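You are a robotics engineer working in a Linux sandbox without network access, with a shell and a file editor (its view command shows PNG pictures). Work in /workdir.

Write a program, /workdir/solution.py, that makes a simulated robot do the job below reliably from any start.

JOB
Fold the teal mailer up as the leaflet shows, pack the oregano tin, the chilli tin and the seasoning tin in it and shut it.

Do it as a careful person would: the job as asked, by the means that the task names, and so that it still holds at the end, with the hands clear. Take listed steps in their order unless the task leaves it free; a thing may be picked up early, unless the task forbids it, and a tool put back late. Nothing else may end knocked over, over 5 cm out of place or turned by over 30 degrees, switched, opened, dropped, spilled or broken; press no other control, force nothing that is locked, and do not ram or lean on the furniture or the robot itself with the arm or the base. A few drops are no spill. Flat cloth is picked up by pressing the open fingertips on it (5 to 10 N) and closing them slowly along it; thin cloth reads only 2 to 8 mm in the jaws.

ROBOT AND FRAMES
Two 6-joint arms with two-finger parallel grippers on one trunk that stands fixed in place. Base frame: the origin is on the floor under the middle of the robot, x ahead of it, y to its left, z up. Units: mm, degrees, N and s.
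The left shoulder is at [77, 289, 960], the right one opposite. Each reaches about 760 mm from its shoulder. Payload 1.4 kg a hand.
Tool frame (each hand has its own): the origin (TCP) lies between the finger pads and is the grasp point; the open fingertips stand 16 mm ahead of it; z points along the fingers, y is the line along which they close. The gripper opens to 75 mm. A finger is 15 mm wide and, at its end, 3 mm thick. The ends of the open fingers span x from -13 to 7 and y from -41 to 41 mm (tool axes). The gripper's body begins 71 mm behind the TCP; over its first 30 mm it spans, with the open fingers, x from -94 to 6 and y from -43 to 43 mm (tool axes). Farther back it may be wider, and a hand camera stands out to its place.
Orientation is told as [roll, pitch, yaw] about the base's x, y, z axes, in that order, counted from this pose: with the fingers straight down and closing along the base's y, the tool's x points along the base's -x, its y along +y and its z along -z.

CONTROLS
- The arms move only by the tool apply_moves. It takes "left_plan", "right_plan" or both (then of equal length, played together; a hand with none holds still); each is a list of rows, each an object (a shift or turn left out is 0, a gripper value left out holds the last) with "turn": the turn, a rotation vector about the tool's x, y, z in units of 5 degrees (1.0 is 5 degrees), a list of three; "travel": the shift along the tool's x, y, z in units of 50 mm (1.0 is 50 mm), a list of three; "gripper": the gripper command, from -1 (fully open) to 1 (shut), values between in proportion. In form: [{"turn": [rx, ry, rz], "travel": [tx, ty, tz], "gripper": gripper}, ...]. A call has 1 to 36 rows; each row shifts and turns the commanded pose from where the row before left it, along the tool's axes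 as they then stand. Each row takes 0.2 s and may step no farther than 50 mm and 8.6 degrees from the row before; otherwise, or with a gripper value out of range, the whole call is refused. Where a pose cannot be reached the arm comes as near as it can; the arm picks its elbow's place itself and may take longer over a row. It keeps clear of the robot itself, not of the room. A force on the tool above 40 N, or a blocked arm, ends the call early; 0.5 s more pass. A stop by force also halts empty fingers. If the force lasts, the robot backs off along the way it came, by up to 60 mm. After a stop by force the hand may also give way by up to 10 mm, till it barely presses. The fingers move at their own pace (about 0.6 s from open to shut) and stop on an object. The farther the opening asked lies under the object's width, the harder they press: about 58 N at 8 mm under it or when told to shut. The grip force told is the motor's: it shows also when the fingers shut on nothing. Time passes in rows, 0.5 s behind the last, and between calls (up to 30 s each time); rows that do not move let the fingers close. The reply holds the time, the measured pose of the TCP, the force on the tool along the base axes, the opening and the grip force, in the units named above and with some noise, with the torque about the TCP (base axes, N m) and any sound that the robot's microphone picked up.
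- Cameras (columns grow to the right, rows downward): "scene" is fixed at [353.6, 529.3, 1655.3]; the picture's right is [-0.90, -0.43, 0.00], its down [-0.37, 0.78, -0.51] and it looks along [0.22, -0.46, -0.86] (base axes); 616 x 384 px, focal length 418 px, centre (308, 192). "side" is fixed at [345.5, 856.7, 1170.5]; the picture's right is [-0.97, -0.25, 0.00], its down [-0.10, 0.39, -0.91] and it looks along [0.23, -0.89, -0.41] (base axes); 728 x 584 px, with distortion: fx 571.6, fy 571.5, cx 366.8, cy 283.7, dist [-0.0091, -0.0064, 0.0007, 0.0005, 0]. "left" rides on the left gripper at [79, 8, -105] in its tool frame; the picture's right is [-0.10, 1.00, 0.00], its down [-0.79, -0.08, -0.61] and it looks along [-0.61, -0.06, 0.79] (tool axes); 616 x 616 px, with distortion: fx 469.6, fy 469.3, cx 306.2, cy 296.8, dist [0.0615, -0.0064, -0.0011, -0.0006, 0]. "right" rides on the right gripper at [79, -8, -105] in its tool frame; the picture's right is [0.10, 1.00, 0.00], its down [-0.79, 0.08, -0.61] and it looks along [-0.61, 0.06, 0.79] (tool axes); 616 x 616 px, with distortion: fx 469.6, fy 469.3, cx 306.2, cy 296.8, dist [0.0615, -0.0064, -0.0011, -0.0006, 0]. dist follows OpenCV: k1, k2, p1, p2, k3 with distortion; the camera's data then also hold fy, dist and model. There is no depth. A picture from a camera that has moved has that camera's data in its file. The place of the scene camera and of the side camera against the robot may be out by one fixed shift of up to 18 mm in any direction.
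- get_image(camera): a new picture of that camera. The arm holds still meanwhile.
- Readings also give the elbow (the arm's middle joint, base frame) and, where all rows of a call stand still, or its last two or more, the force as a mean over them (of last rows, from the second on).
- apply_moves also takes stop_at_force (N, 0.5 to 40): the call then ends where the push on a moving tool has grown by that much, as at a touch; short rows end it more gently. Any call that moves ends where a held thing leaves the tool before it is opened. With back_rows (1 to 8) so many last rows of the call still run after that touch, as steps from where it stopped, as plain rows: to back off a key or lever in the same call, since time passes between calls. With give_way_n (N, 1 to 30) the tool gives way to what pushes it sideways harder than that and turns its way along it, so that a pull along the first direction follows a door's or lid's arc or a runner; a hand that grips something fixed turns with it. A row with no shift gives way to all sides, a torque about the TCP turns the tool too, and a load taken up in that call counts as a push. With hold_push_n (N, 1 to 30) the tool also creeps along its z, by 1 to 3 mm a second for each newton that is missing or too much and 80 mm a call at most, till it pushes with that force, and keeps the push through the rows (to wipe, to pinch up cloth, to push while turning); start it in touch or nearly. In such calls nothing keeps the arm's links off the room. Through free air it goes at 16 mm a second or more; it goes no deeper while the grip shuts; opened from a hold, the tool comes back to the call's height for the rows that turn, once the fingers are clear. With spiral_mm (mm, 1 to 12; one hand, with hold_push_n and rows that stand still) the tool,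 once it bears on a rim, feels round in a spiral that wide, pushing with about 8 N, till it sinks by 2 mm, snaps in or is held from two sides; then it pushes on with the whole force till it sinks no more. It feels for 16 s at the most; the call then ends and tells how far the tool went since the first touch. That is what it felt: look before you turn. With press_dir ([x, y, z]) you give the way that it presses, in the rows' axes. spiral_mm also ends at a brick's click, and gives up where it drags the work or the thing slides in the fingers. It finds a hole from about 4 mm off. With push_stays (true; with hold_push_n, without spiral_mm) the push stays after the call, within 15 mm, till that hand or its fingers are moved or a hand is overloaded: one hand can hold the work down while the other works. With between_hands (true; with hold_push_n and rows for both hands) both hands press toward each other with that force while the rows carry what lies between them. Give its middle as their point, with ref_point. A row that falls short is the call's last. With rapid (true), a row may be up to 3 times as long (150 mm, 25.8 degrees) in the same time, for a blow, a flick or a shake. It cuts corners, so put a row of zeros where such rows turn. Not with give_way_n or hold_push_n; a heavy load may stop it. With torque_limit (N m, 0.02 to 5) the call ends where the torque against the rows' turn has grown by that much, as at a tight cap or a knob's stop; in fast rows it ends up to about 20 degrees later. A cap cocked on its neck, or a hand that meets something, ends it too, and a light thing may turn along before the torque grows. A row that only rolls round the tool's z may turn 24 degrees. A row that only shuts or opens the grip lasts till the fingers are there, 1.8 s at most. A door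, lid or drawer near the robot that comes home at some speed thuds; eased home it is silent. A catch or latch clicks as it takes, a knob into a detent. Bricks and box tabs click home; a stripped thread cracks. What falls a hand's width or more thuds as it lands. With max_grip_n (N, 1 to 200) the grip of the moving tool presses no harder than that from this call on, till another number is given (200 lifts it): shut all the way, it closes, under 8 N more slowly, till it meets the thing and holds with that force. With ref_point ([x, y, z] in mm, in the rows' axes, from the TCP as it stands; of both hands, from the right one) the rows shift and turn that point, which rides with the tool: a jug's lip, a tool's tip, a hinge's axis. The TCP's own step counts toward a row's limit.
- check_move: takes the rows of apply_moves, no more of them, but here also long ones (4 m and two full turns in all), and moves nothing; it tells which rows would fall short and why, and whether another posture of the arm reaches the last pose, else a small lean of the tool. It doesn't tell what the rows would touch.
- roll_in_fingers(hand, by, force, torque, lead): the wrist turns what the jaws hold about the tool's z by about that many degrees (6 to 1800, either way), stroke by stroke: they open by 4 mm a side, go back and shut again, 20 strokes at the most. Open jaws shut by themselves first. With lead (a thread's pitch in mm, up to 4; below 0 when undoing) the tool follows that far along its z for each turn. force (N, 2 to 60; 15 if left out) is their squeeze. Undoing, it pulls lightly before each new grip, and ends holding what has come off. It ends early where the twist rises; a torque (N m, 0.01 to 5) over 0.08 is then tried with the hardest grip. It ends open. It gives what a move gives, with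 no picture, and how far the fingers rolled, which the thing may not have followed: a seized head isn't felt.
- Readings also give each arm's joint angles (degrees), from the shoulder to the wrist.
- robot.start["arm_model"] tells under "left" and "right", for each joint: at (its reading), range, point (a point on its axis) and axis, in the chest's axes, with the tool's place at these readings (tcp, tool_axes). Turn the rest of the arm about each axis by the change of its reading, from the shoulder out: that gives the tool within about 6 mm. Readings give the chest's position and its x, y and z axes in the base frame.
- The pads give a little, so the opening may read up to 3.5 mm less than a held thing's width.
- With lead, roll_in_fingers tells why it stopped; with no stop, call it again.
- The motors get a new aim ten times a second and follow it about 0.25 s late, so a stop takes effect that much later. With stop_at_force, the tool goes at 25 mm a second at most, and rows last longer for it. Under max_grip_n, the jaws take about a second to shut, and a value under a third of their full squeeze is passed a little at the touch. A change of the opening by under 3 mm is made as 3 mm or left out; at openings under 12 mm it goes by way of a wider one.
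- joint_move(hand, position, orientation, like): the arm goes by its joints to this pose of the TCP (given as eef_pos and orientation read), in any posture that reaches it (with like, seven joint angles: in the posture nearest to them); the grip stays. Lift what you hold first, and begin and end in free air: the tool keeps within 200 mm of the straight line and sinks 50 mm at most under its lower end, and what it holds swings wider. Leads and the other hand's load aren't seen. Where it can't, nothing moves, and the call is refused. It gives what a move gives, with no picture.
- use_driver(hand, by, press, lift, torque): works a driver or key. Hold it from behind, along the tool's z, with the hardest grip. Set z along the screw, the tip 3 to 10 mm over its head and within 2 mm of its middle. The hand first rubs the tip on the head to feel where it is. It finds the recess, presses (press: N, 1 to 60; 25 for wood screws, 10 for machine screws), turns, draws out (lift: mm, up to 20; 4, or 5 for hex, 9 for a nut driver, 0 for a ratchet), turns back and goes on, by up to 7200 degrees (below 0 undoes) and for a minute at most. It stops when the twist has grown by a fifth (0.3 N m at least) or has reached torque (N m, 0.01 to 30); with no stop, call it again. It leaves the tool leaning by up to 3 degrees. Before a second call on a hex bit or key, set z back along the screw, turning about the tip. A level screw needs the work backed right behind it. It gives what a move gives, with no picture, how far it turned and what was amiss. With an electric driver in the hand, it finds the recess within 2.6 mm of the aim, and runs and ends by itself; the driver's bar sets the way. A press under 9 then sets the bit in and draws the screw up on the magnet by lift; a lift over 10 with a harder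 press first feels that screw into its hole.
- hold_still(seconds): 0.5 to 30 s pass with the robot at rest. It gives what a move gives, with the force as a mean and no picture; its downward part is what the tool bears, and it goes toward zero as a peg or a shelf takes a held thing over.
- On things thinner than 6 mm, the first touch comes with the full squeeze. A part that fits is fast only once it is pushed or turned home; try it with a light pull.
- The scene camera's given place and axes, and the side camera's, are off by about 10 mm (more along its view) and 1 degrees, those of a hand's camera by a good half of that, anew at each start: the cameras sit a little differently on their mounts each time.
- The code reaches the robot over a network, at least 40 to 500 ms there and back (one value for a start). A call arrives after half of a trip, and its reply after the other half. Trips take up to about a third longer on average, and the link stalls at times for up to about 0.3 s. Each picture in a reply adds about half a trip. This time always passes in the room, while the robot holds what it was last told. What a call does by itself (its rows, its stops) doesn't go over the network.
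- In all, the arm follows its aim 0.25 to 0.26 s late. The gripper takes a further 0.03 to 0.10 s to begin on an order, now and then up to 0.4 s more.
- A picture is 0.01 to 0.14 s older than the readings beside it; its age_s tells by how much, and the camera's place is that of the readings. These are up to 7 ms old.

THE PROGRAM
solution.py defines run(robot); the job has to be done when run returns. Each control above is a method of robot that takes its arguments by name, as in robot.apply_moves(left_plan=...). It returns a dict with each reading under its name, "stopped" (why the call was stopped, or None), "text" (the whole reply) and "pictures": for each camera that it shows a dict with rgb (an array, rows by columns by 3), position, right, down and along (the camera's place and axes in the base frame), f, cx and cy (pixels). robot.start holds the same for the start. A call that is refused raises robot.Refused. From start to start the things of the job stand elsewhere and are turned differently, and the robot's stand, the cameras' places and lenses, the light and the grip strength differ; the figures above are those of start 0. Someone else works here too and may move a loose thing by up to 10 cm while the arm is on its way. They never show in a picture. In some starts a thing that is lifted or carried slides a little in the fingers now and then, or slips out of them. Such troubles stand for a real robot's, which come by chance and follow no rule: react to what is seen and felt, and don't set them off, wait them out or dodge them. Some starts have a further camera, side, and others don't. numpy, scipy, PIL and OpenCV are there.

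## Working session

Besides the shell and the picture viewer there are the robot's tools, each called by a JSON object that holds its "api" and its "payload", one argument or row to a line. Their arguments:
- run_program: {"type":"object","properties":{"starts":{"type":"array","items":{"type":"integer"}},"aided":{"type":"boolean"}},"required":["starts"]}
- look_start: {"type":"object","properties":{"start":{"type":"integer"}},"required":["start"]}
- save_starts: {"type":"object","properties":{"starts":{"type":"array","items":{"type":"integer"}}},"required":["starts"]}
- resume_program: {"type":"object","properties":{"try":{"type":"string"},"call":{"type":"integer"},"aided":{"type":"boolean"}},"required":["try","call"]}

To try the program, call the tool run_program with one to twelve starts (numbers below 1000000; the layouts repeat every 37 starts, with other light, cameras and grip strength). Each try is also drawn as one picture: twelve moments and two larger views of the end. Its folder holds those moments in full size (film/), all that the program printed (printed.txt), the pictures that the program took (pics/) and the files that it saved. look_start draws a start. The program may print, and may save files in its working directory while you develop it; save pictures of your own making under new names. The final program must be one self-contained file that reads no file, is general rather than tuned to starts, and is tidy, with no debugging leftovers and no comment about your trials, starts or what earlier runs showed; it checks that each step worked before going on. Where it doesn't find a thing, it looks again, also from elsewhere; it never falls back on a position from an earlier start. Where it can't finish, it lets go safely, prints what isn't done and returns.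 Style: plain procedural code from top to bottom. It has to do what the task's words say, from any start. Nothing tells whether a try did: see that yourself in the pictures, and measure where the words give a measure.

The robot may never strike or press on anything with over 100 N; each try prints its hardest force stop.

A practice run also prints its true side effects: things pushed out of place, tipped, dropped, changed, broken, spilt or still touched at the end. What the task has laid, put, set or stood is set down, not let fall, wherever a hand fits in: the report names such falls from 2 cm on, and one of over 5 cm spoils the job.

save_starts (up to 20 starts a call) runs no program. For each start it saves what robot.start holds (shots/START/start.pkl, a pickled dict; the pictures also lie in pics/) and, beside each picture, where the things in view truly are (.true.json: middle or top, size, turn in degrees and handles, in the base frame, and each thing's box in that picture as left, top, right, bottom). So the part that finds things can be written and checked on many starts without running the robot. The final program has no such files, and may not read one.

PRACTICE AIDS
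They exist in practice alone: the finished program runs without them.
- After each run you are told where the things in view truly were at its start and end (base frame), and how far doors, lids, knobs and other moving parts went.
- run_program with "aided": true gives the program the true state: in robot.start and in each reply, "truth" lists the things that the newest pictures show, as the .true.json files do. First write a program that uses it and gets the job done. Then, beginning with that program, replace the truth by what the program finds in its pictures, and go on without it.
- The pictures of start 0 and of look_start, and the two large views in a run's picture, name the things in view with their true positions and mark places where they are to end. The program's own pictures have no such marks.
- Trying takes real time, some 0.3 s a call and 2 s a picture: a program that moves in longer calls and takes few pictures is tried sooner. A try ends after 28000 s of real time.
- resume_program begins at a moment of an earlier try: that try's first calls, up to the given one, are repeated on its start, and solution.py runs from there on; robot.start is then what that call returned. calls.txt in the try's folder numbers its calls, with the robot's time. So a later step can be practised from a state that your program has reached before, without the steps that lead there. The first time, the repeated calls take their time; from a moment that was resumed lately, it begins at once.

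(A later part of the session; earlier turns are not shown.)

```bash
cd /workdir; cat src/g_tins.py src/h_lid.py; cat exp/all.py exp/full.py
```

```text
# ---------------------------------------------------------------- the tins

BERTHS = dict(zip(TINS, (A(-45, 13), A(0, -15), A(45, 13))))
PAD = A(-2, 0, 7)
SLANT = 17


def spot_tin(view, name, near, reach):
    """Notes where a view shows a tin; tells whether it does."""
    spot, score = match_tin(view, name, A(*near), reach)
    LOG('#%d tin' % DBG['n'], name, spot, '%.2f' % score, 'true', DBG['T'].get(name, {}).get('centre'))
    if score > .24:
        S['tins'][name] = spot
    return score > .24


def search_tin(name):
    """Looks for a tin where it was last seen, in the box and then all over the right half of the table."""
    for sight in (A(.1, 0, -1), A(.6, .2, -1)):
        for spot in [S['tins'].get(name, A(430, -220)), A(600, -180), A(450, -40), S['place'][:2], A(360, -280), A(560, -330)]:
            survey('right', A(*spot, TABLE), sight, 380., None)
            if spot_tin(snap('right'), name, spot, 240):
                return
    raise GiveUp('the %s is not to be found' % name)


def tin_grasp(name):
    """The best way to take a tin by its sides: the point for the pads, the tool's axes and its slant."""
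    spot = S['tins'][name]
    point = A(*spot, TABLE + 13 + 4 * (room_at(spot) < 5))
    around, slant = (a.reshape(-1, 1) for a in np.meshgrid(np.arange(0, 360, 6), (-5, 5, SLANT, 24, 30, 35, 39, 42)))
    camera = X * cos(around) + Y * sin(around)
    R = tool_axes(-Z * cos(slant) - camera * sin(slant), camera)
    p = point - R @ PAD
    score = np.minimum(np.minimum(inverse('right', p, R)[1], margin('right', p + 45 * (Z - R[..., 2]), R)), 12)
    score = np.minimum(score, clearance('right', p + 30 * Z, R, 62) + 5)
    for other in set(S['tins']) - {name}:
        for side in (-33, 33):
            score = np.minimum(score, np.linalg.norm(spot + side * R[:, :2, 1] - S['tins'][other], axis=1) - 20)
    best = np.argmax(score - .12 * abs(slant[:, 0] - SLANT) + .5 * camera @ unit(shoulder('right') - point))
    LOG('grasp', name, point, around[best], slant[best], '%.1f' % score[best])
    return point, R[best], slant[best, 0]


def settle(hand, p, R):
    """Goes to a pose, and makes up for what the joints' friction leaves over; gives the pose that was aimed at."""
    aim = p
    for _ in range(3):
        move({hand: [(aim, R, None, 2)]}, step=15.)
        miss = p - true_pose(hand, *reading(hand))[0]
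        if np.linalg.norm(miss) < 2:
            break
        aim = aim + np.clip(.8 * miss, -6, 6)
    return aim


def take_tin(name):
    """Takes a tin once two looks on the way agree on its place; gives the hand's slant, or None if it holds nothing."""
    point, R, slant = tin_grasp(name)
    for back in (45, 20):
        (fly if back > 20 else lambda hand, *pose: move({hand: [pose]}))('right', point - R @ PAD + back * (Z - R[:, 2]), R, opening(64))
        if not spot_tin(snap('right'), name, point[:2], 150):
            search_tin(name)
            return None
        if np.linalg.norm(S['tins'][name] - point[:2]) > 12:
            return None
        point[:2] = S['tins'][name]
    aim = settle('right', point - R @ PAD + 20 * Z, R)
    move({'right': [(aim - 20 * Z, R, None, 3)]})
    move({'right': [(aim - 20 * Z, R, SHUT, 7)]}, max_grip_n=30)
    move({'right': [(aim + 25 * Z, R, None if holds_tin() else opening(64), 4)]})
    return slant if holds_tin() else None


def holds_tin():
    return 38 < S['reply']['right_width'] < 51


def packing_step(name, height):
    return step_to((*BERTHS[name], height), tool_axes(lean(-X, SLANT), X), at=PAD)


def put_tin(name, slant):
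    """Sets the held tin down on the floor of the box."""
    tilt, w = abs(slant - SLANT), packing_step(name, 105)
    hover('right', w['point'], w['axes'], None, PAD)
    if holds_tin():
        p, R = in_room((*BERTHS[name], 7 + 23.5 * sin(tilt) + 9 * cos(tilt)), w['axes'], PAD)
        aim = settle('right', p + 24 * Z, R) - 24 * Z
        move({'right': [(*bearing('right', aim, R, -2 * Z), None, 5)]})
        move({'right': [(aim, R, opening(57), 5)]})
        sweep({'right': [w]})
    S['tins'][name] = placed(S['place'], BERTHS[name][None])[0]
    if not spot_tin(snap('right'), name, S['tins'][name], 150):
        search_tin(name)


def packed(name, slack):
    """Whether a tin lies near enough to its berth."""
    return np.linalg.norm(S['tins'][name] - placed(S['place'], BERTHS[name][None])[0]) < slack


def pack():
    """Packs the three tins, one after the other."""
    park('left')
    make_way('right', [[packing_step(name, height) for name in TINS for height in (16, 105)]])
    drop_wall()
    look_lid('right', {})
    for name in TINS:
        if name not in S['tins']:
            search_tin(name)
        for attempt in range(8):
            slant = take_tin(name)
            if slant is not None:
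                put_tin(name, slant)
                if packed(name, 9 + attempt):
                    break
        else:
            raise GiveUp('the %s cannot be packed' % name)
    move({'right': [(*true_pose('right', *S['aim']['right']), None)]}, max_grip_n=200)


# ---------------------------------------------------------------- the lid

def wing_step(hand, depth, front, width, force=(0, 0, 0)):
    """Open fingers astride a wing's crease: the front fingertip so far in from the crease and so far in front of the lid."""
    s, tilt = -SIDE[hand], panel_poses(S['angles'])['lid'][0]
    axes = tool_axes(tilt @ A(-s * sin(66), -cos(66), 0), s * X)
    return step_to(on('lid', {}, (87 - depth) * s, 180, CARD / 2 + front), axes, opening(width), 2, tilt @ (A(-s, 0, 1) * force),
                   fingertip(axes, width - 2, tilt[:, 2]) - 5 * X)


def fold_wing(hand, end):
    """Squeezes a bent wing far in and holds it there, so that it springs back to about square."""
    name, rest = 'wing ' + hand[0].upper(), S['angles']['wing ' + hand[0].upper()]

    def plans():
        path = [wing_step(hand, -36 * cos(angle) - 2, 36 * sin(angle), 60, (.5 + (angle - rest) / 22) * A(sin(angle), 0, cos(angle))) for angle in np.linspace(rest, 95, 4)]
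        path += [wing_step(hand, depth, 36, width, (force, 0, 0)) for depth, width, force in ((10, 60, 2.7), (19, 58, 3), (27, 54, 3.3), (34, 46, 3.5), (40, 41, 4), (46, 40, 4.5))]
        way_out = [wing_step(hand, depth, width - 10, width) for depth, width in ((30, 44), (24, 60), (16, 72), (-5, 72), (-60, 72))]
        return [wing_step(hand, -100, 30, 60), wing_step(hand, -36 * cos(rest) - 22, 36 * sin(rest), 60)], path, way_out

    way_in, path, way_out = plans()
    make_way(hand, [way_in + path + way_out])
    press_down(12)
    hover(hand, way_in[0]['point'], way_in[0]['axes'], way_in[0]['grip'], way_in[0]['at'])
    braced(hand, way_in)
    swing(hand, path, 10)
    for angle in (end - 10, end, end):
        tip = tip_now(hand, path[-1]['at'], 4 * SIDE[hand] * X)[0]
        depth = np.clip(87 + SIDE[hand] * (tip - given(tip))[0], 15, 50)
        front = min(depth * sin(angle) / -cos(angle) - 1.45 / cos(angle), 53.5 * sin(angle) + 1.3)
        braced(hand, [{**wing_step(hand, depth, front, front + 1, (4, 0, 0)), 'rows': 3}])
        LOG('   depth %.1f front %.1f' % (depth, front))
    call('hold_still', seconds=6)
    braced(hand, way_out)
    S['angles'][name] = 88


def flap_path(hand, name, stages, slant, grip, out=0., load=0.):
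    """The way of the fingers that hold a wing or the tuck flap; a stage is the lid's slope and the flap's angle."""
    s, path = -SIDE[hand], []
    for slope, angle in stages:
        angles = {**lid_at(slope), name: angle}
        axes = panel_poses({**S['angles'], **angles})[name][0] @ tool_axes(A(-s * sin(slant), -cos(slant), 0), s * X)
        point = on(name, angles, *((38 * s, 258) if name == 'tuck' else (108 * s, 184)), CARD / 2) - out * axes[:, 2]
        path.append(step_to(point, axes, grip, 2, -load * min(angle / 30, 1) * inward('lid', angles)))
    return path


def crease_flap(hand, name):
    """Takes a wing or the tuck flap between the fingers and bends it, and leaves the lid about upright."""
    start = S['angles']['back'] + S['angles']['lid'] - 90, S['angles'].get(name, 0)
    bent, drawn, rest = ((-36, 100), (9, 54), (-3, 52)) if name == 'tuck' else ((min(start[0], -12), 100), (-10, 54), (-10, 54))

    def plans(slant):
        way = lambda stages, grip, **more: flap_path(hand, name, stages, slant, grip, **more)
        return (way([start], opening(50), out=55) + way([start], opening(50)),
                way([start, start, *np.linspace(start, bent, 10)], SHUT, load=2 * (name == 'tuck')),
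                way([*np.linspace(bent, drawn, 5), drawn, rest], SHUT) + way([rest, rest], opening(40)) + way([rest], None, out=55))

    slants = (28, 44) if name == 'tuck' else (45, 60)
    way_in, path, way_out = plans(slants[make_way(hand, [sum(plans(slant), []) for slant in slants])])
    press_down(12)
    hover(hand, way_in[0]['point'], way_in[0]['axes'], way_in[0]['grip'])
    braced(hand, way_in + path)
    call('hold_still', seconds=3)
    braced(hand, way_out)
    S['angles'].update({**lid_at(rest[0]), name: rest[1]})


def lid_at(slope):
    """The lid's crease when the lid is so far forward of upright."""
    return {'lid': slope + 90 - S['angles']['back']}


def look_lid(hand, free, guesses=({},)):
    """Looks at the box and its lid from above and the hand's own side."""
    guesses = [{**guess, 'lid': S['angles']['lid'] + more} for guess in guesses for more in (-10, 10, 0)]
    inspect(hand, A(0, 30, 90), A(.5 * SIDE[hand], .45, -.75), {'back': 2., 'lid': 8., **free}, guesses)


def square_wing(hand):
    """Bends the wing at the hand's own end until it stands square to the lid."""
    name, end = 'wing ' + hand[0].upper(), 150
    look_lid(hand, {name: 4.})
    for _ in range(6):
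        if S['angles'][name] < 35:
            crease_flap(hand, name)
        else:
            fold_wing(hand, end)
            end += 3
        look_lid(hand, {name: 8.}, [{name: angle} for angle in (0, 50, 70, 90)])
        if S['angles'][name] > 84:
            return
    raise GiveUp('the %s wing does not stay in' % hand)


def bend_tuck():
    for _ in range(3):
        crease_flap('left', 'tuck')
        look_lid('left', {'tuck': 8., 'wing L': 3.}, [{'tuck': angle} for angle in (0, 30, 55)])
        if S['angles']['tuck'] > 42:
            return
    raise GiveUp('the tuck flap does not bend')


def astride(rake):
    """The left hand's axes with its fingers astride the lid's front edge."""
    return Rx(rake) @ tool_axes(lean(X, 20), -X)


def closing_path(stages):
    """The way of the open fingers that bring the lid down, one on the tuck flap and one, but for a gap, on the lid."""
    path = []
    for slope, tuck, gap in stages:
        rake, angles = max(slope + tuck / 2 - 90, -slope / 2), {**lid_at(slope), 'tuck': tuck}
        width = min((38 * sin(tuck) + 2 - 2 * cos(tuck)) / cos(slope - rake) + gap, 73)
        across = max(tuck - 50, 6) / 13
        along = (np.interp(slope, (-10, 15, 60), (40, 100, 150)) - across * (38 + 114 * cos(tuck))) / (114 * sin(tuck))
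        force = panel_poses({**S['angles'], **angles})['tuck'][0] @ (0, along, across) if gap > 0 else A(0, 1, -2.6)
        path.append(step_to(on('tuck', angles, 15, 274, -.5), astride(rake), opening(width), 3, force, fingertip(astride(rake), width - 2, -Y) + 5 * X))
    return path


def pressing_path(slope, rake, width, spot):
    """The way of the rear finger, at a spot of the lid, while the front finger swings clear and the lid is pressed home."""
    stages = [(slope, angle, width, 3) for angle in np.linspace(rake, 8, 5)[1:]] + [(slope, 8, wide, 3) for wide in np.linspace(width, 68, 4)[1:]]
    stages += [(angle, 8, 68, force) for angle, force in zip(np.linspace(slope, 92, 6)[1:], (4, 6, 8, 10, 13))]
    return [step_to(on('lid', lid_at(angle), *spot), astride(rake), opening(width), 2, -force * Z, fingertip(astride(rake), width - 2, Y) + 5 * X)
            for angle, rake, width, force in stages]


def lid_slope():
    return S['angles']['back'] + S['angles']['lid'] - 90


def see_lid(guesses, doubt):
    """Reads the lid's slope and the tuck flap's angle from the right, where the hand is out of the left arm's way."""
    inspect('right', A(0, -10, 80), A(-.72, .36, -.6), {'lid': doubt, 'tuck': doubt}, guesses, (8., 3.), 375., False)


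def watch_lid(slope, tuck):
    """Reads the lid's slope and the tuck flap's angle, which are expected near these."""
    guesses = [{}] + [{**lid_at(slope + more), 'tuck': tuck + bent} for more in (-6, 8, 0) for bent in (-30, -12, 0)]
    if not look('right', {'lid': 6., 'tuck': 6.}, guesses, (8., 3.)):
        see_lid(guesses, 6.)


def tuck_in():
    """Bends the tuck flap in while the lid is steep, so that the table takes the push, and brings both down between the fingers.

    Gives the last waypoint and whether the tuck flap has entered the box.
    """
    slope, tuck = lid_slope(), S['angles']['tuck']
    aim = A(max(20, slope + 6), 112, 7)
    path = closing_path([(slope + (aim[0] - slope) * share, tuck + (aim[1] - tuck) * bent, gap) for share, bent, gap in
                         ((0, .02, 30), (.25, .08, 30), (.5, .16, 30), (.75, .27, 28), (.9, .42, 24), (1, .58, 20), (1, .74, 15), (1, .88, 10), (1, 1, 7), (1, 1, 7))])
    hover('left', path[0]['point'] + 25 * Z, path[0]['axes'], path[0]['grip'], path[0]['at'])
    shift = swing('left', path, 10)
    S['angles'].update(**lid_at(aim[0]), tuck=aim[1])
    see_lid([{**lid_at(aim[0] + more), 'tuck': bent} for more in (-8, 8, 0) for bent in (65, 95, 112)], 8.)
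    save_state('m')
    aim[2] = 0
    for goal in [A(aim[0] + 4, 114), A(38, 114)] + [A(50, 114)] * 2 + [A(67, 112)] * 2:
        lack = goal - (lid_slope(), S['angles']['tuck'])
        if lack[1] > (7 if goal[0] > 60 else 22):
            break
        if lack[0] > 2.5 or lack[1] > 3 or goal[0] < 38:
            more = A(*lack.clip((0, -3), (20, 10)), 0)
            path = closing_path(np.linspace(aim, aim + more, int(more.max() / 7) + 2)[1:])
            aim, shift = aim + more, swing('left', path, 3.5, shift)
            watch_lid(*np.maximum(goal, goal - lack))
    _, y, z = on('tuck', {}, 0, 292)
    LOG('tuck tip %.1f %.1f' % (y, z))
    return path[-1], y > -58 and z < 60


def shut_lid():
    """Brings the lid down with its wings and tuck flap inside the walls, and presses it home."""
    start = closing_path([(lid_slope(), S['angles']['tuck'], 30)])[0]
    make_way('left', [[{**start, 'point': start['point'] + 25 * Z}] + closing_path([(15, 70, 28), (20, 112, 7), (50, 115, 0), (67, 115, 0)]) + pressing_path(67, 35, 40, (15, 200))])
    drop_wall()
    park('right')
    look_lid('left', {'tuck': 5., 'wing L': 3., 'wing R': 3.})
    for attempt in range(5):
        if lid_slope() < 66:
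            w, entered = tuck_in()
            width = 37.5 * (1 - w['grip'])
            turned, shift = panel_poses(S['angles'])['lid']
            spot = (tip_now('left', fingertip(w['axes'], width - 2, Y) + 5 * X, w['force'])[0] - shift) @ turned
            path = pressing_path(lid_slope(), turn_of(w['axes'] @ astride(0).T)[0], width, (*spot[:2], -.5)) if entered else [{**w, 'grip': OPEN}]
            save_state('n')
        else:
            path = pressing_path(lid_slope(), 8, 68, (15, 200, -.5))[6:]
            hover('left', path[0]['point'] + 25 * Z, path[0]['axes'], path[0]['grip'], path[0]['at'])
        sweep({'left': path[:7]})
        if len(path) > 7:
            sweep({'left': path[7:]})
        if len(path) > 1:
            call('hold_still', seconds=12)
        sweep({'left': [{**path[-1], 'force': np.zeros(3), 'point': path[-1]['point'] + height * Z, 'rows': 5} for height in (6, 100)]})
        park('left')
        see_lid([{**lid_at(slope), 'tuck': tuck} for slope, tuck in ((15, 60), (30, 62), (45, 65), (72, 100), (82, 94), (90, 90))], 7.)
        park('right')
        if lid_slope() > 87:
            return
    raise GiveUp('the lid does not shut')


def stage_list():
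    return [('bearings', get_bearings), ('layout', lambda: lay_out(wall_plans())), ('back', raise_back_wall), ('front', raise_front_wall),
            ('gripF', lambda: take_hold('front', ('left', 'upright'))), ('earsR', lambda: fold_ears('right')), ('sideR', lambda: build_side('right')), ('gripR', lambda: grip_wall('right', 'side')),
            ('earsL', lambda: fold_ears('left')), ('sideL', lambda: build_side('left')), ('pack', pack), ('gripL', lambda: (park('right'), look_lid('left', {}), take_hold('side', ('right', 'side')))),
            ('wingR', lambda: square_wing('right')), ('gripR2', lambda: grip_wall('right', 'side')), ('wingL', lambda: square_wing('left')),
            ('tuck', bend_tuck), ('shut', shut_lid)]


def go_on(robot, run, call, first, last='shut'):
    load_at(robot, run, call); from_stage(robot, first, last)


def from_stage(robot, first, last='shut'):
    todo = stage_list(); names = [n for n, _ in todo]
    stages(robot, todo[names.index(first):names.index(last) + 1])


def run(robot):
    begin(Spy(robot))
    stages(robot, stage_list())
```

```bash
cd /workdir; cat src/e_fold.py src/x_debug.py
```

```text
# ---------------------------------------------------------------- folding

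def on(name, angles, x, y, off=0.):
    """Where a point of a panel is, 'off' above its outer face, when the creases have these angles."""
    R, t = panel_poses({**S['angles'], **angles})[name]
    return R @ A(x, y, off - CARD / 2) + t


def inward(name, angles):
    """The direction in which a panel's inner face looks."""
    return panel_poses({**S['angles'], **angles})[name][0][:, 2]


def bending(goal, count):
    """Even steps from the creases' present angles to those of a goal."""
    return [{crease: S['angles'].get(crease, 0.) * (1 - share) + angle * share for crease, angle in goal.items()}
            for share in np.linspace(0, 1, count + 1)]


def sprung(goal):
    """Guesses of where creases have come to rest that were to be bent to a goal."""
    return [{}] + [{crease: keep * (angle - 12 * np.sign(angle)) for crease, angle in goal.items()} for keep in (.2, .4, .55, .7)]


def chain(back, lid, tuck):
    return {'back': back, 'lid': lid, 'tuck': tuck}


def prising_path(goal, force):
    """The way of an open finger that lifts the tuck flap by its edge: from under it or, where it lies flat, by friction."""
    edge = on('tuck', {}, -35, 292)
    depth = 0 if edge[2] < 4 else min(edge[2] - 1, 16)
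    start, down, force = (edge, -1.5 * Z * (edge[2] < 12), 2.5) if depth else (edge * (1, 1, 0), -5 * Z, force)

    def step(point, rows, push=(0, 0, 0), tilt=0.):
        axes = Rx(-45 if depth else -min(10 + tilt, 50)) @ tool_axes(lean(X, 28), -X)
        return step_to(point - depth * (Y + Z), axes, opening(32), rows, push, fingertip(axes, 32, Y) + 5 * X)

    path = [step(start + (0, depth + 11, z), rows, push) for z, rows, push in ((45, 1, 0 * Z), (8, 1, 0 * Z), (0, 4, down))] + [step(start, 8, down - force * Y)]
    stages = bending(goal, 8)
    for angles in stages + ([sprung(goal)[3]] if depth else stages[6:1:-2]):
        point, tilt = on('tuck', angles, -35, 292) + start - edge, sum(angles.values())
        path.append(step(point, 2, Rx(tilt) @ (0, -force, tilt / 30), tilt))
    return path + [step(point, 4, tilt=tilt), step(point + (2 * depth + 25) * Y, 3, tilt=tilt)]


def prise():
    """Lifts the lid with its tuck flap off the table, until it stays so high that a hand can go under it."""
    goal = chain(19, 18, 5)
    for attempt in range(8):
        w = prising_path(goal, 0)[0]
        hover('left', w['point'], w['axes'], w['grip'], w['at'])
        look('left', chain(6., 6., 4.), sprung(goal) + [chain(0, 0, 0)], (6., 2.))
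        gap = on('tuck', {}, -35, 292)[2]
        LOG('prise', attempt, 'gap %.1f' % gap, truth_line())
        if gap > 30:
            return
        goal = chain(19, 18, 5) if gap < 4 else chain(30 + attempt, 27 + attempt, 4)
        braced('left', prising_path(goal, 8 + attempt % 3))
    raise GiveUp('the lid does not lift off the table')


def lever_lid(x=-40, slew=35):
    """Goes under the raised tuck flap and swings the lid up on a taut path, which bends the back wall more than the lid."""
    axes = lambda angle: Rz(slew) @ tool_axes(lean(-Y, angle), -X)
    edge, goal = on('tuck', {}, x, 292), chain(80, 36, 3)
    ahead = Rz(slew) @ -Y
    depth = min(edge[2] - 9, 42)
    tip = edge + depth * (ahead - Z) - 3 * Z
    behind = tip - (depth + 25) * ahead
    hover('left', behind + 50 * Z, axes(42))
    plan = [step_to(behind, axes(50)), step_to(tip, axes(50), rows=3)]
    for share, angles in zip(np.linspace(0, 1, 8), bending(goal, 7)):
        normal, along = inward('tuck', angles), unit(on('tuck', angles, x, 292) - on('tuck', angles, x, 240))
        slope = atan(along[2], along[1])
        point = on('tuck', angles, tip[0], 292 - 1.3 * depth, -3) if slope > 50 else on('tuck', angles, x, 292) + tip - edge
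        plan.append(step_to(point, axes(np.interp(slope, (30, 80), (50, 35))), rows=3, force=(1 + share) * (normal + .6 * along)))
    back = [step_to(w['point'] - 8 * unit(w['force']), w['axes'], rows=2) for w in plan[:3:-1]]
    return plan + back, goal


def swing(hand, path, most, shift=0 * Z):
    """Pushes a flap through waypoints, correcting force and aim by how the fingertip keeps up; gives the aim's last shift."""
    extra = 0.
    for w in path:
        expected, normal = np.linalg.norm(w['force']), unit(w['force'])
        force = np.clip(expected + extra, 0, most)
        braced(hand, [{**w, 'point': w['point'] + shift, 'force': force * normal}])
        miss = w['point'] + given(w['point']) - tip_now(hand, w['at'], force * normal)[0]
        extra = force - expected + np.clip(.18 * miss @ normal, -.9, .9)
        shift = np.clip(shift + np.clip(.5 * (miss - miss @ normal * normal), -2.5, 2.5), -9, 9)
        LOG('   aim', w['point'], 'f %.1f lag %.1f' % (force, miss @ normal), miss)
    return shift


def wall_path(name, x, angles, load=1.):
    """The way of a fingertip on the outer face of the front or back wall."""
    sign, reach = (1, 110) if name == 'back' else (-1, 106)
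    return [step_to(np.maximum(on(name, {name: angle}, x, sign * reach, -2), (-999, -999, 4)),
                    tool_axes(lean(-sign * Y, np.interp(angle, (50, 80, 110, 135, 155), (52, 42, 50, 50, 33))), -X), rows=2,
                    force=load * (2.3 + angle / 21 + .4 * max(angle - 132, 0)) * inward(name, {name: angle})) for angle in angles]


def overfold(hand, name, x, start, end=155, most=24):
    """Folds the front or back wall far over and holds it there, so that it springs back to upright."""
    if name == 'back' or start > 25:
        braced(hand, wall_path(name, x, [start - 20], 0))
    swing(hand, wall_path(name, x, np.r_[np.arange(start, 128, 11), np.linspace(133, end, 6)]), most)
    call('hold_still', seconds=12)
    way = wall_path(name, x, np.linspace(end, 70, 6), 0)
    braced(hand, way + [step_to(way[-1]['point'] * (1, 2.1, .8), way[-1]['axes'])])


def tip_back(hand):
    """Tips the mailer onto its back edge by pressing on the standing lid, until the other hand sees its front in the air."""
    axes, start = TIPPING, dict(S['angles'])
    point = lambda swung: on('tuck', {**start, 'floor': swung}, -35, 268, 5)
    hover(hand, point(-10) + 50 * Z, axes)
    sweep({hand: [step_to(point(-10), axes)]})
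    swung, more = 0, 21
    for _ in range(3):
        sweep({hand: [step_to(point(angle), axes, rows=2) for angle in np.arange(swung, swung + more + 1, 3)]})
        swung += more
        if S['angles'].get('floor', 0) > 3:
            break
        guesses = [{'floor': tilt, 'back': start['back'] - swung + tilt} for tilt in np.arange(0, swung, 4.)]
        look(OTHER[hand], {'floor': 3., 'back': 5., 'lid': 3.}, guesses)
        more = 6
        if S['angles'].get('floor', 0) > 7:
            break
    return [step_to(point(angle), axes, rows=2) for angle in np.arange(swung, -11, -5)] + [step_to(point(-10) + 50 * Z, axes)]


TIPPING = tool_axes(lean(A(1, .2, 0), 25), -X)
HOLD_RIGHT, HOLD_LEFT = step_to((-30, -22, 2), tool_axes(lean(A(.45, .9, 0), 37), -X)), step_to((-35, 10, 2), tool_axes(lean(-Y, 8), -X))
BEHIND = step_to((-70, 205, 16), Rz(25) @ tool_axes(lean(-Y, 55), -X))
BEFORE = [step_to((-30, y, z), tool_axes(lean(Y, 50), -X), rows=rows) for y, z, rows in ((-165, 30, 1), (-150, 5, 1), (-108, 5, 3))]


def wall_plans():
    """The farthest waypoints of both hands in raising the back and the front wall."""
    left = prising_path(chain(30, 27, 4), 0)[::4]
    left += [step_to(point, Rz(35) @ tool_axes(lean(-Y, rake), -X)) for point, rake in (((-52, 325, 3), 50), ((-25, 230, 110), 45), ((-25, 10, 190), 35))]
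    left += [step_to((-35, y, z), TIPPING) for y, z in ((100, 250), (205, 150))]
    return {'left': left + [HOLD_LEFT, BEHIND] + wall_path('back', -45, (35, 90, 150)),
            'right': [HOLD_RIGHT] + BEFORE + wall_path('front', -30, (20, 90, 150))}


def raise_back_wall():
    """Lifts the lid off the table, then goes behind the back wall and folds it up."""
    free = chain(6., 8., 4.)
    park('left')
    hold('right', HOLD_RIGHT)
    for attempt in range(5):
        if S['angles'].get('back', 0) < 24:
            prise()
            plan, goal = lever_lid()
            braced('left', plan)
            S['angles'].update(sprung(goal)[3])
            inspect('left', A(0, 130, 60), A(.6, -.1, -.8), free, sprung(goal) + [dict.fromkeys(goal, 3)])
            continue
        hover('left', BEHIND['point'], BEHIND['axes'])
        start = dict(S['angles'])
        overfold('left', 'back', -45, start['back'], 152.5 + attempt)
        S['angles'].update({'back': 82, 'lid': -10, 'back ear L': -10, 'back ear R': -10})
        inspect('left', A(0, 70, 80), A(.6, .25, -.75), {**free, 'back ear L': 5., 'back ear R': 5.},
                [{'back': back, 'lid': lid} for back in (65, 82) for lid in (-25, -5, 15)] + [start, {'back': 90, 'lid': -20, 'back ear L': -35, 'back ear R': -35}])
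        if S['angles']['back'] > 74:
            return let_go(30)
    raise GiveUp('the back wall does not stand')


def raise_front_wall():
    """Tips the mailer back, puts a finger under the front wall and folds it up."""
    for attempt in range(4):
        start = S['angles'].get('front', 0)
        hover('right', BEFORE[0]['point'], BEFORE[0]['axes'])
        if start < 25:
            way_back = tip_back('left')
            sweep({'right': BEFORE[1:]})
            sweep({'left': way_back})
            S['angles']['floor'] = 0
        hold('left', HOLD_LEFT)
        overfold('right', 'front', -30, max(start, 20), 153.5 + attempt)
        let_go()
        park('right')
        S['angles'].update({'front': 82, 'front ear L': -6, 'front ear R': -6})
        inspect('left', A(0, 0, 40), A(.35, .1, -.9), {'front': 6., 'back': 4., 'lid': 4., 'front ear L': 5., 'front ear R': 5.},
                [{'front': angle} for angle in (0, 25, 50, 70, 85)] + [{'front': 90, 'front ear L': -32, 'front ear R': -32}], (8., 3.))
        if S['angles']['front'] > 70:
            return
    raise GiveUp('the front wall does not stand')


import pickle, os, json
np.set_printoptions(precision=1, suppress=True, linewidth=220)
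_LOG = open('log.txt', 'w')
DBG = {'n': 0, 'T': {}, 'pic': 0}
def LOG(*a): print(*a, file=_LOG, flush=True)
SHORT = {'front wall': 'front', 'back wall': 'back', 'lid': 'lid', 'tuck flap': 'tuck'}
for _w, _c in (('right', 'R'), ('left', 'L')):
    SHORT.update({_w + ' front ear': 'fe' + _c, _w + ' back ear': 'be' + _c, _w + ' outer wall': 'out' + _c, _w + ' wall top': 'top' + _c,
                  _w + ' inner wall': 'in' + _c, _w + ' lid wing': 'w' + _c, _w + ' wing': 'w' + _c})
def truth_line():
    T = DBG['T']; m = T.get('')
    if m is None: return ''
    return 'M%s y%.0f t%.0f ' % (np.int32(m['centre']), m['yaw'], m['tilt']) + ' '.join('%s%s%.0f' % (n, '=' if t['n'] == DBG['n'] else '~', t['now']) for n, t in sorted(T.items()) if 'now' in t and abs(t['now']) > 1.5)
class Spy:
    def __init__(self, robot):
        self.r = robot; self.start = robot.start; self.Refused = robot.Refused; self.note(robot.start)
    def note(self, r):
        for t in r.get('truth', []):
            n = t['name'].replace('teal mailer', '').strip(); DBG['T'][SHORT.get(n, n)] = dict(t, n=DBG['n'])
    def __getattr__(self, name):
        def call(**k):
            with open('trace.pkl', 'ab') as f: pickle.dump((DBG['n'], {a: b for a, b in S.items() if a in ('aim', 'place', 'angles', 'holder', 'rest', 'tins')}), f)
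            t = __import__('time').time(); r = getattr(self.r, name)(**k); DBG['wait'] = DBG.get('wait', 0) + __import__('time').time() - t
            DBG['n'] += 1; self.note(r)
            if name == 'apply_moves' and 'place' in S and not DBG.get('quiet'):
                F = mailer_frame()[1]; out = []; old = S['reply']; S['reply'] = r
                for h in HANDS:
                    if h + '_plan' in k: out.append('%s%s F%s w%.1f' % (h[0].upper(), tip_now(h, DBG.get('at', TIP))[0], (F.T @ A(*r[h + '_force'])).round(0), r[h + '_width']))
                S['reply'] = old
                bad = ' '.join(l for l in r['text'].split('\n') if 'reach' in l or 'stopped' in l or 'sound' in l or 'heard' in l or 'click' in l)
                LOG('#%d t%.0f' % (DBG['n'], r['time']), *out, '|', truth_line(), bad[:200])
            elif 'heard' in r['text']: LOG('#%d' % DBG['n'], name, [l for l in r['text'].split('\n') if 'heard' in l])
            return r
        return call
def overlay(view, fit=None, k=0, text=''):
    pic, eye, axes, _ = view
    im = np.ascontiguousarray(pic['rgb'][:, :, ::-1]).copy()
    place, angles = (fit['place'], fit['angles']) if fit else (S['place'], S['angles'])
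    if fit: eye, axes = fit['cameras'][k]
    o, F = mailer_frame(place)
    e = visible_edges(pic, F.T @ (eye - o), F.T @ axes, angles); off, found, hidden = find_edges(pic, e, 3)
    for uv, of, f, hd in zip(e['uv'], off, found, hidden):
        cv2.circle(im, tuple(np.int32(uv * 16)), 22, (0, 255, 0) if f and abs(of) < 1.5 else (255, 128, 0) if hd else (0, 0, 255), -1, cv2.LINE_AA, 4)
    cv2.putText(im, text, (4, im.shape[0] - 8), 0, .55, (0, 0, 0), 3); cv2.putText(im, text, (4, im.shape[0] - 8), 0, .55, (255, 255, 255), 1)
    return im
def save_state(tag):
    pickle.dump({k: v for k, v in S.items() if k not in ('robot', 'reply')}, open('state_%s.pkl' % tag, 'wb')); LOG('STATE', tag, 'call', DBG['n'])
def load_state(robot, path, n=0):
    DBG['n'] = n; begin(Spy(robot)); S.update(pickle.load(open(path, 'rb')))
    if 'pose' in vars(robot): robot.pose = dict(S['aim']); DBG['follow'] = 1
def load_at(robot, run, n):
    import glob
    folder = glob.glob('/workdir/runs/%s*' % run)[0]
    load_state(robot, max(glob.glob(folder + '/state_*.pkl'), key=os.path.getmtime), n)
    f = open(folder + '/trace.pkl', 'rb')
    while True:
        k, small = pickle.load(f)
        if k == n: break
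    S.pop('holder', 0), S.pop('rest', 0), S.update(small); save_state('loaded')
def show(*cams):
    if not DBG.get('show'): return
    for c in cams: S['robot'].get_image(camera=c)
    LOG('#%d pic' % DBG['n'], cams, truth_line())
def SEEN(views, fit, *more):
    pickle.dump({'views': [({k: a for k, a in v[0].items() if k not in ('teal', 'light', 'card', 'robot', 'rgb')}, *v[1:]) for v in views], 'jpgs': [cv2.imencode('.jpg', v[0]['rgb'][..., ::-1], [1, 97, cv2.IMWRITE_JPEG_SAMPLING_FACTOR, cv2.IMWRITE_JPEG_SAMPLING_FACTOR_444])[1] for v in views], 'place': S['place'], 'more': more,
                 'truth': {n: t['now'] for n, t in DBG['T'].items() if 'now' in t}, 'by': [f.function for f in __import__('inspect').stack()[2:6]], 'fit': fit}, open('look_%03d.pkl' % DBG['n'], 'wb'))
    for k, v in enumerate(views):
        cv2.imwrite('fit_%03d_%d.jpg' % (DBG['n'], k), overlay(v, fit, k, '#%d %d/%d' % (DBG['n'], fit['good'], fit['seen'])))
    o, F = mailer_frame()
    LOG('#%d look %d/%d m%d' % (DBG['n'], fit['good'], fit['seen'], fit.get('mismatch', 0)), np.r_[(F.T @ A(*(fit['place'] - S['place'])[:2], 0))[:2], fit['place'][2] - S['place'][2]], 'sd', fit['place doubt'],
        ' '.join('%s=%.0f(%.1f)' % (n, fit['angles'][n], d) for n, d in fit['doubt'].items()), '|', truth_line())
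def regauge():
    shift = np.mean([S['error'][h][18:20] for h in HANDS], 0)
    for h in HANDS: S['error'][h][18:20] -= shift
    S['place'][:2] -= shift
def refind(cams):
    views = [snap(c) for c in cams]
    _, x, y, yaw = match_blank(views, S['place'][:2], 60, S['place'][2] + np.arange(-30, 31, 2), 4.)
    fit = fit_mailer(views, A(x, y, yaw), S['angles']); SEEN(views, fit); S['place'] = fit['place']
def truth_room(tray, leaflet, edge):
    n = int(2 * GRID[1] / CELL) + 1; free = np.ones((n, n), np.uint8)
    P = lambda xy: np.int32((xy - GRID[0] + GRID[1]) / CELL)
    cv2.fillPoly(free, [P(placed(A(*tray), np.array([[60, 125], [60, -125], [-60, -125], [-60, 125.]])))], 0)
    free[:, P(A(leaflet, 0))[0]:] = 0; free[P(A(0, 560))[1]:] = 0
    set_room(free == 0, CELLS[..., 0] > leaflet); S['edge'] = edge
def overview(hand='left'):
    c = placed(S['place'], A(0, 50)[None])[0]
    out = unit(np.r_[c - shoulder(hand)[:2], 0]); R = tool_axes(lean(out, 25), -out)
    fly(hand, np.r_[c, TABLE + 190], R, SHUT); refind([hand])
def truth_angles():
    names = {'fe': 'front ear ', 'be': 'back ear ', 'out': 'outer ', 'top': 'top ', 'in': 'inner ', 'w': 'wing '}
    for n, t in DBG['T'].items():
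        if 'now' in t: S['angles'][n if n in PANELS else names[n[:-1]] + n[-1]] = t['now']
def DRAW(views):
    layers = []
    for own in views.values():
        for pic, eye, axes, _ in own:
            im = top_view(pic, eye, axes, pic['rgb'][..., ::-1], *GRID, CELL, TABLE); ok = top_view(pic, eye, axes, 1 - pic['robot'], *GRID, CELL, TABLE) > .99
            im[~ok] = np.nan; layers.append(im)
    import warnings; warnings.simplefilter('ignore')
    im = np.nan_to_num(np.nanmedian(layers, 0)); im[S['room'][0] == 0] = im[S['room'][0] == 0] * .6 + A(0, 0, 100); im[S['room'][1] == 0] = im[S['room'][1] == 0] * .6 + A(100, 0, 0)
    im[:, abs(CELLS[0, :, 0] - S['edge']) < 2] = (0, 255, 0); cv2.imwrite('map.png', np.uint8(im[::-1]))
def stages(robot, todo):
    import time, traceback
    for name, step in todo:
        LOG('=====', name); t = time.time()
        try: step()
        except Exception as e:
            LOG('FAILED', name, repr(e)); print('FAILED', name, repr(e), '|', truth_line())
            if not isinstance(e, GiveUp): traceback.print_exc(file=_LOG); _LOG.flush()
            S['robot'].get_image(camera='scene'); return
        LOG('OK %s #%d %.0fs wait %.0f cpu %.0f' % (name, DBG['n'], time.time() - t, DBG.get('wait', 0), time.process_time())); save_state(name)
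    print('DONE', truth_line())
```

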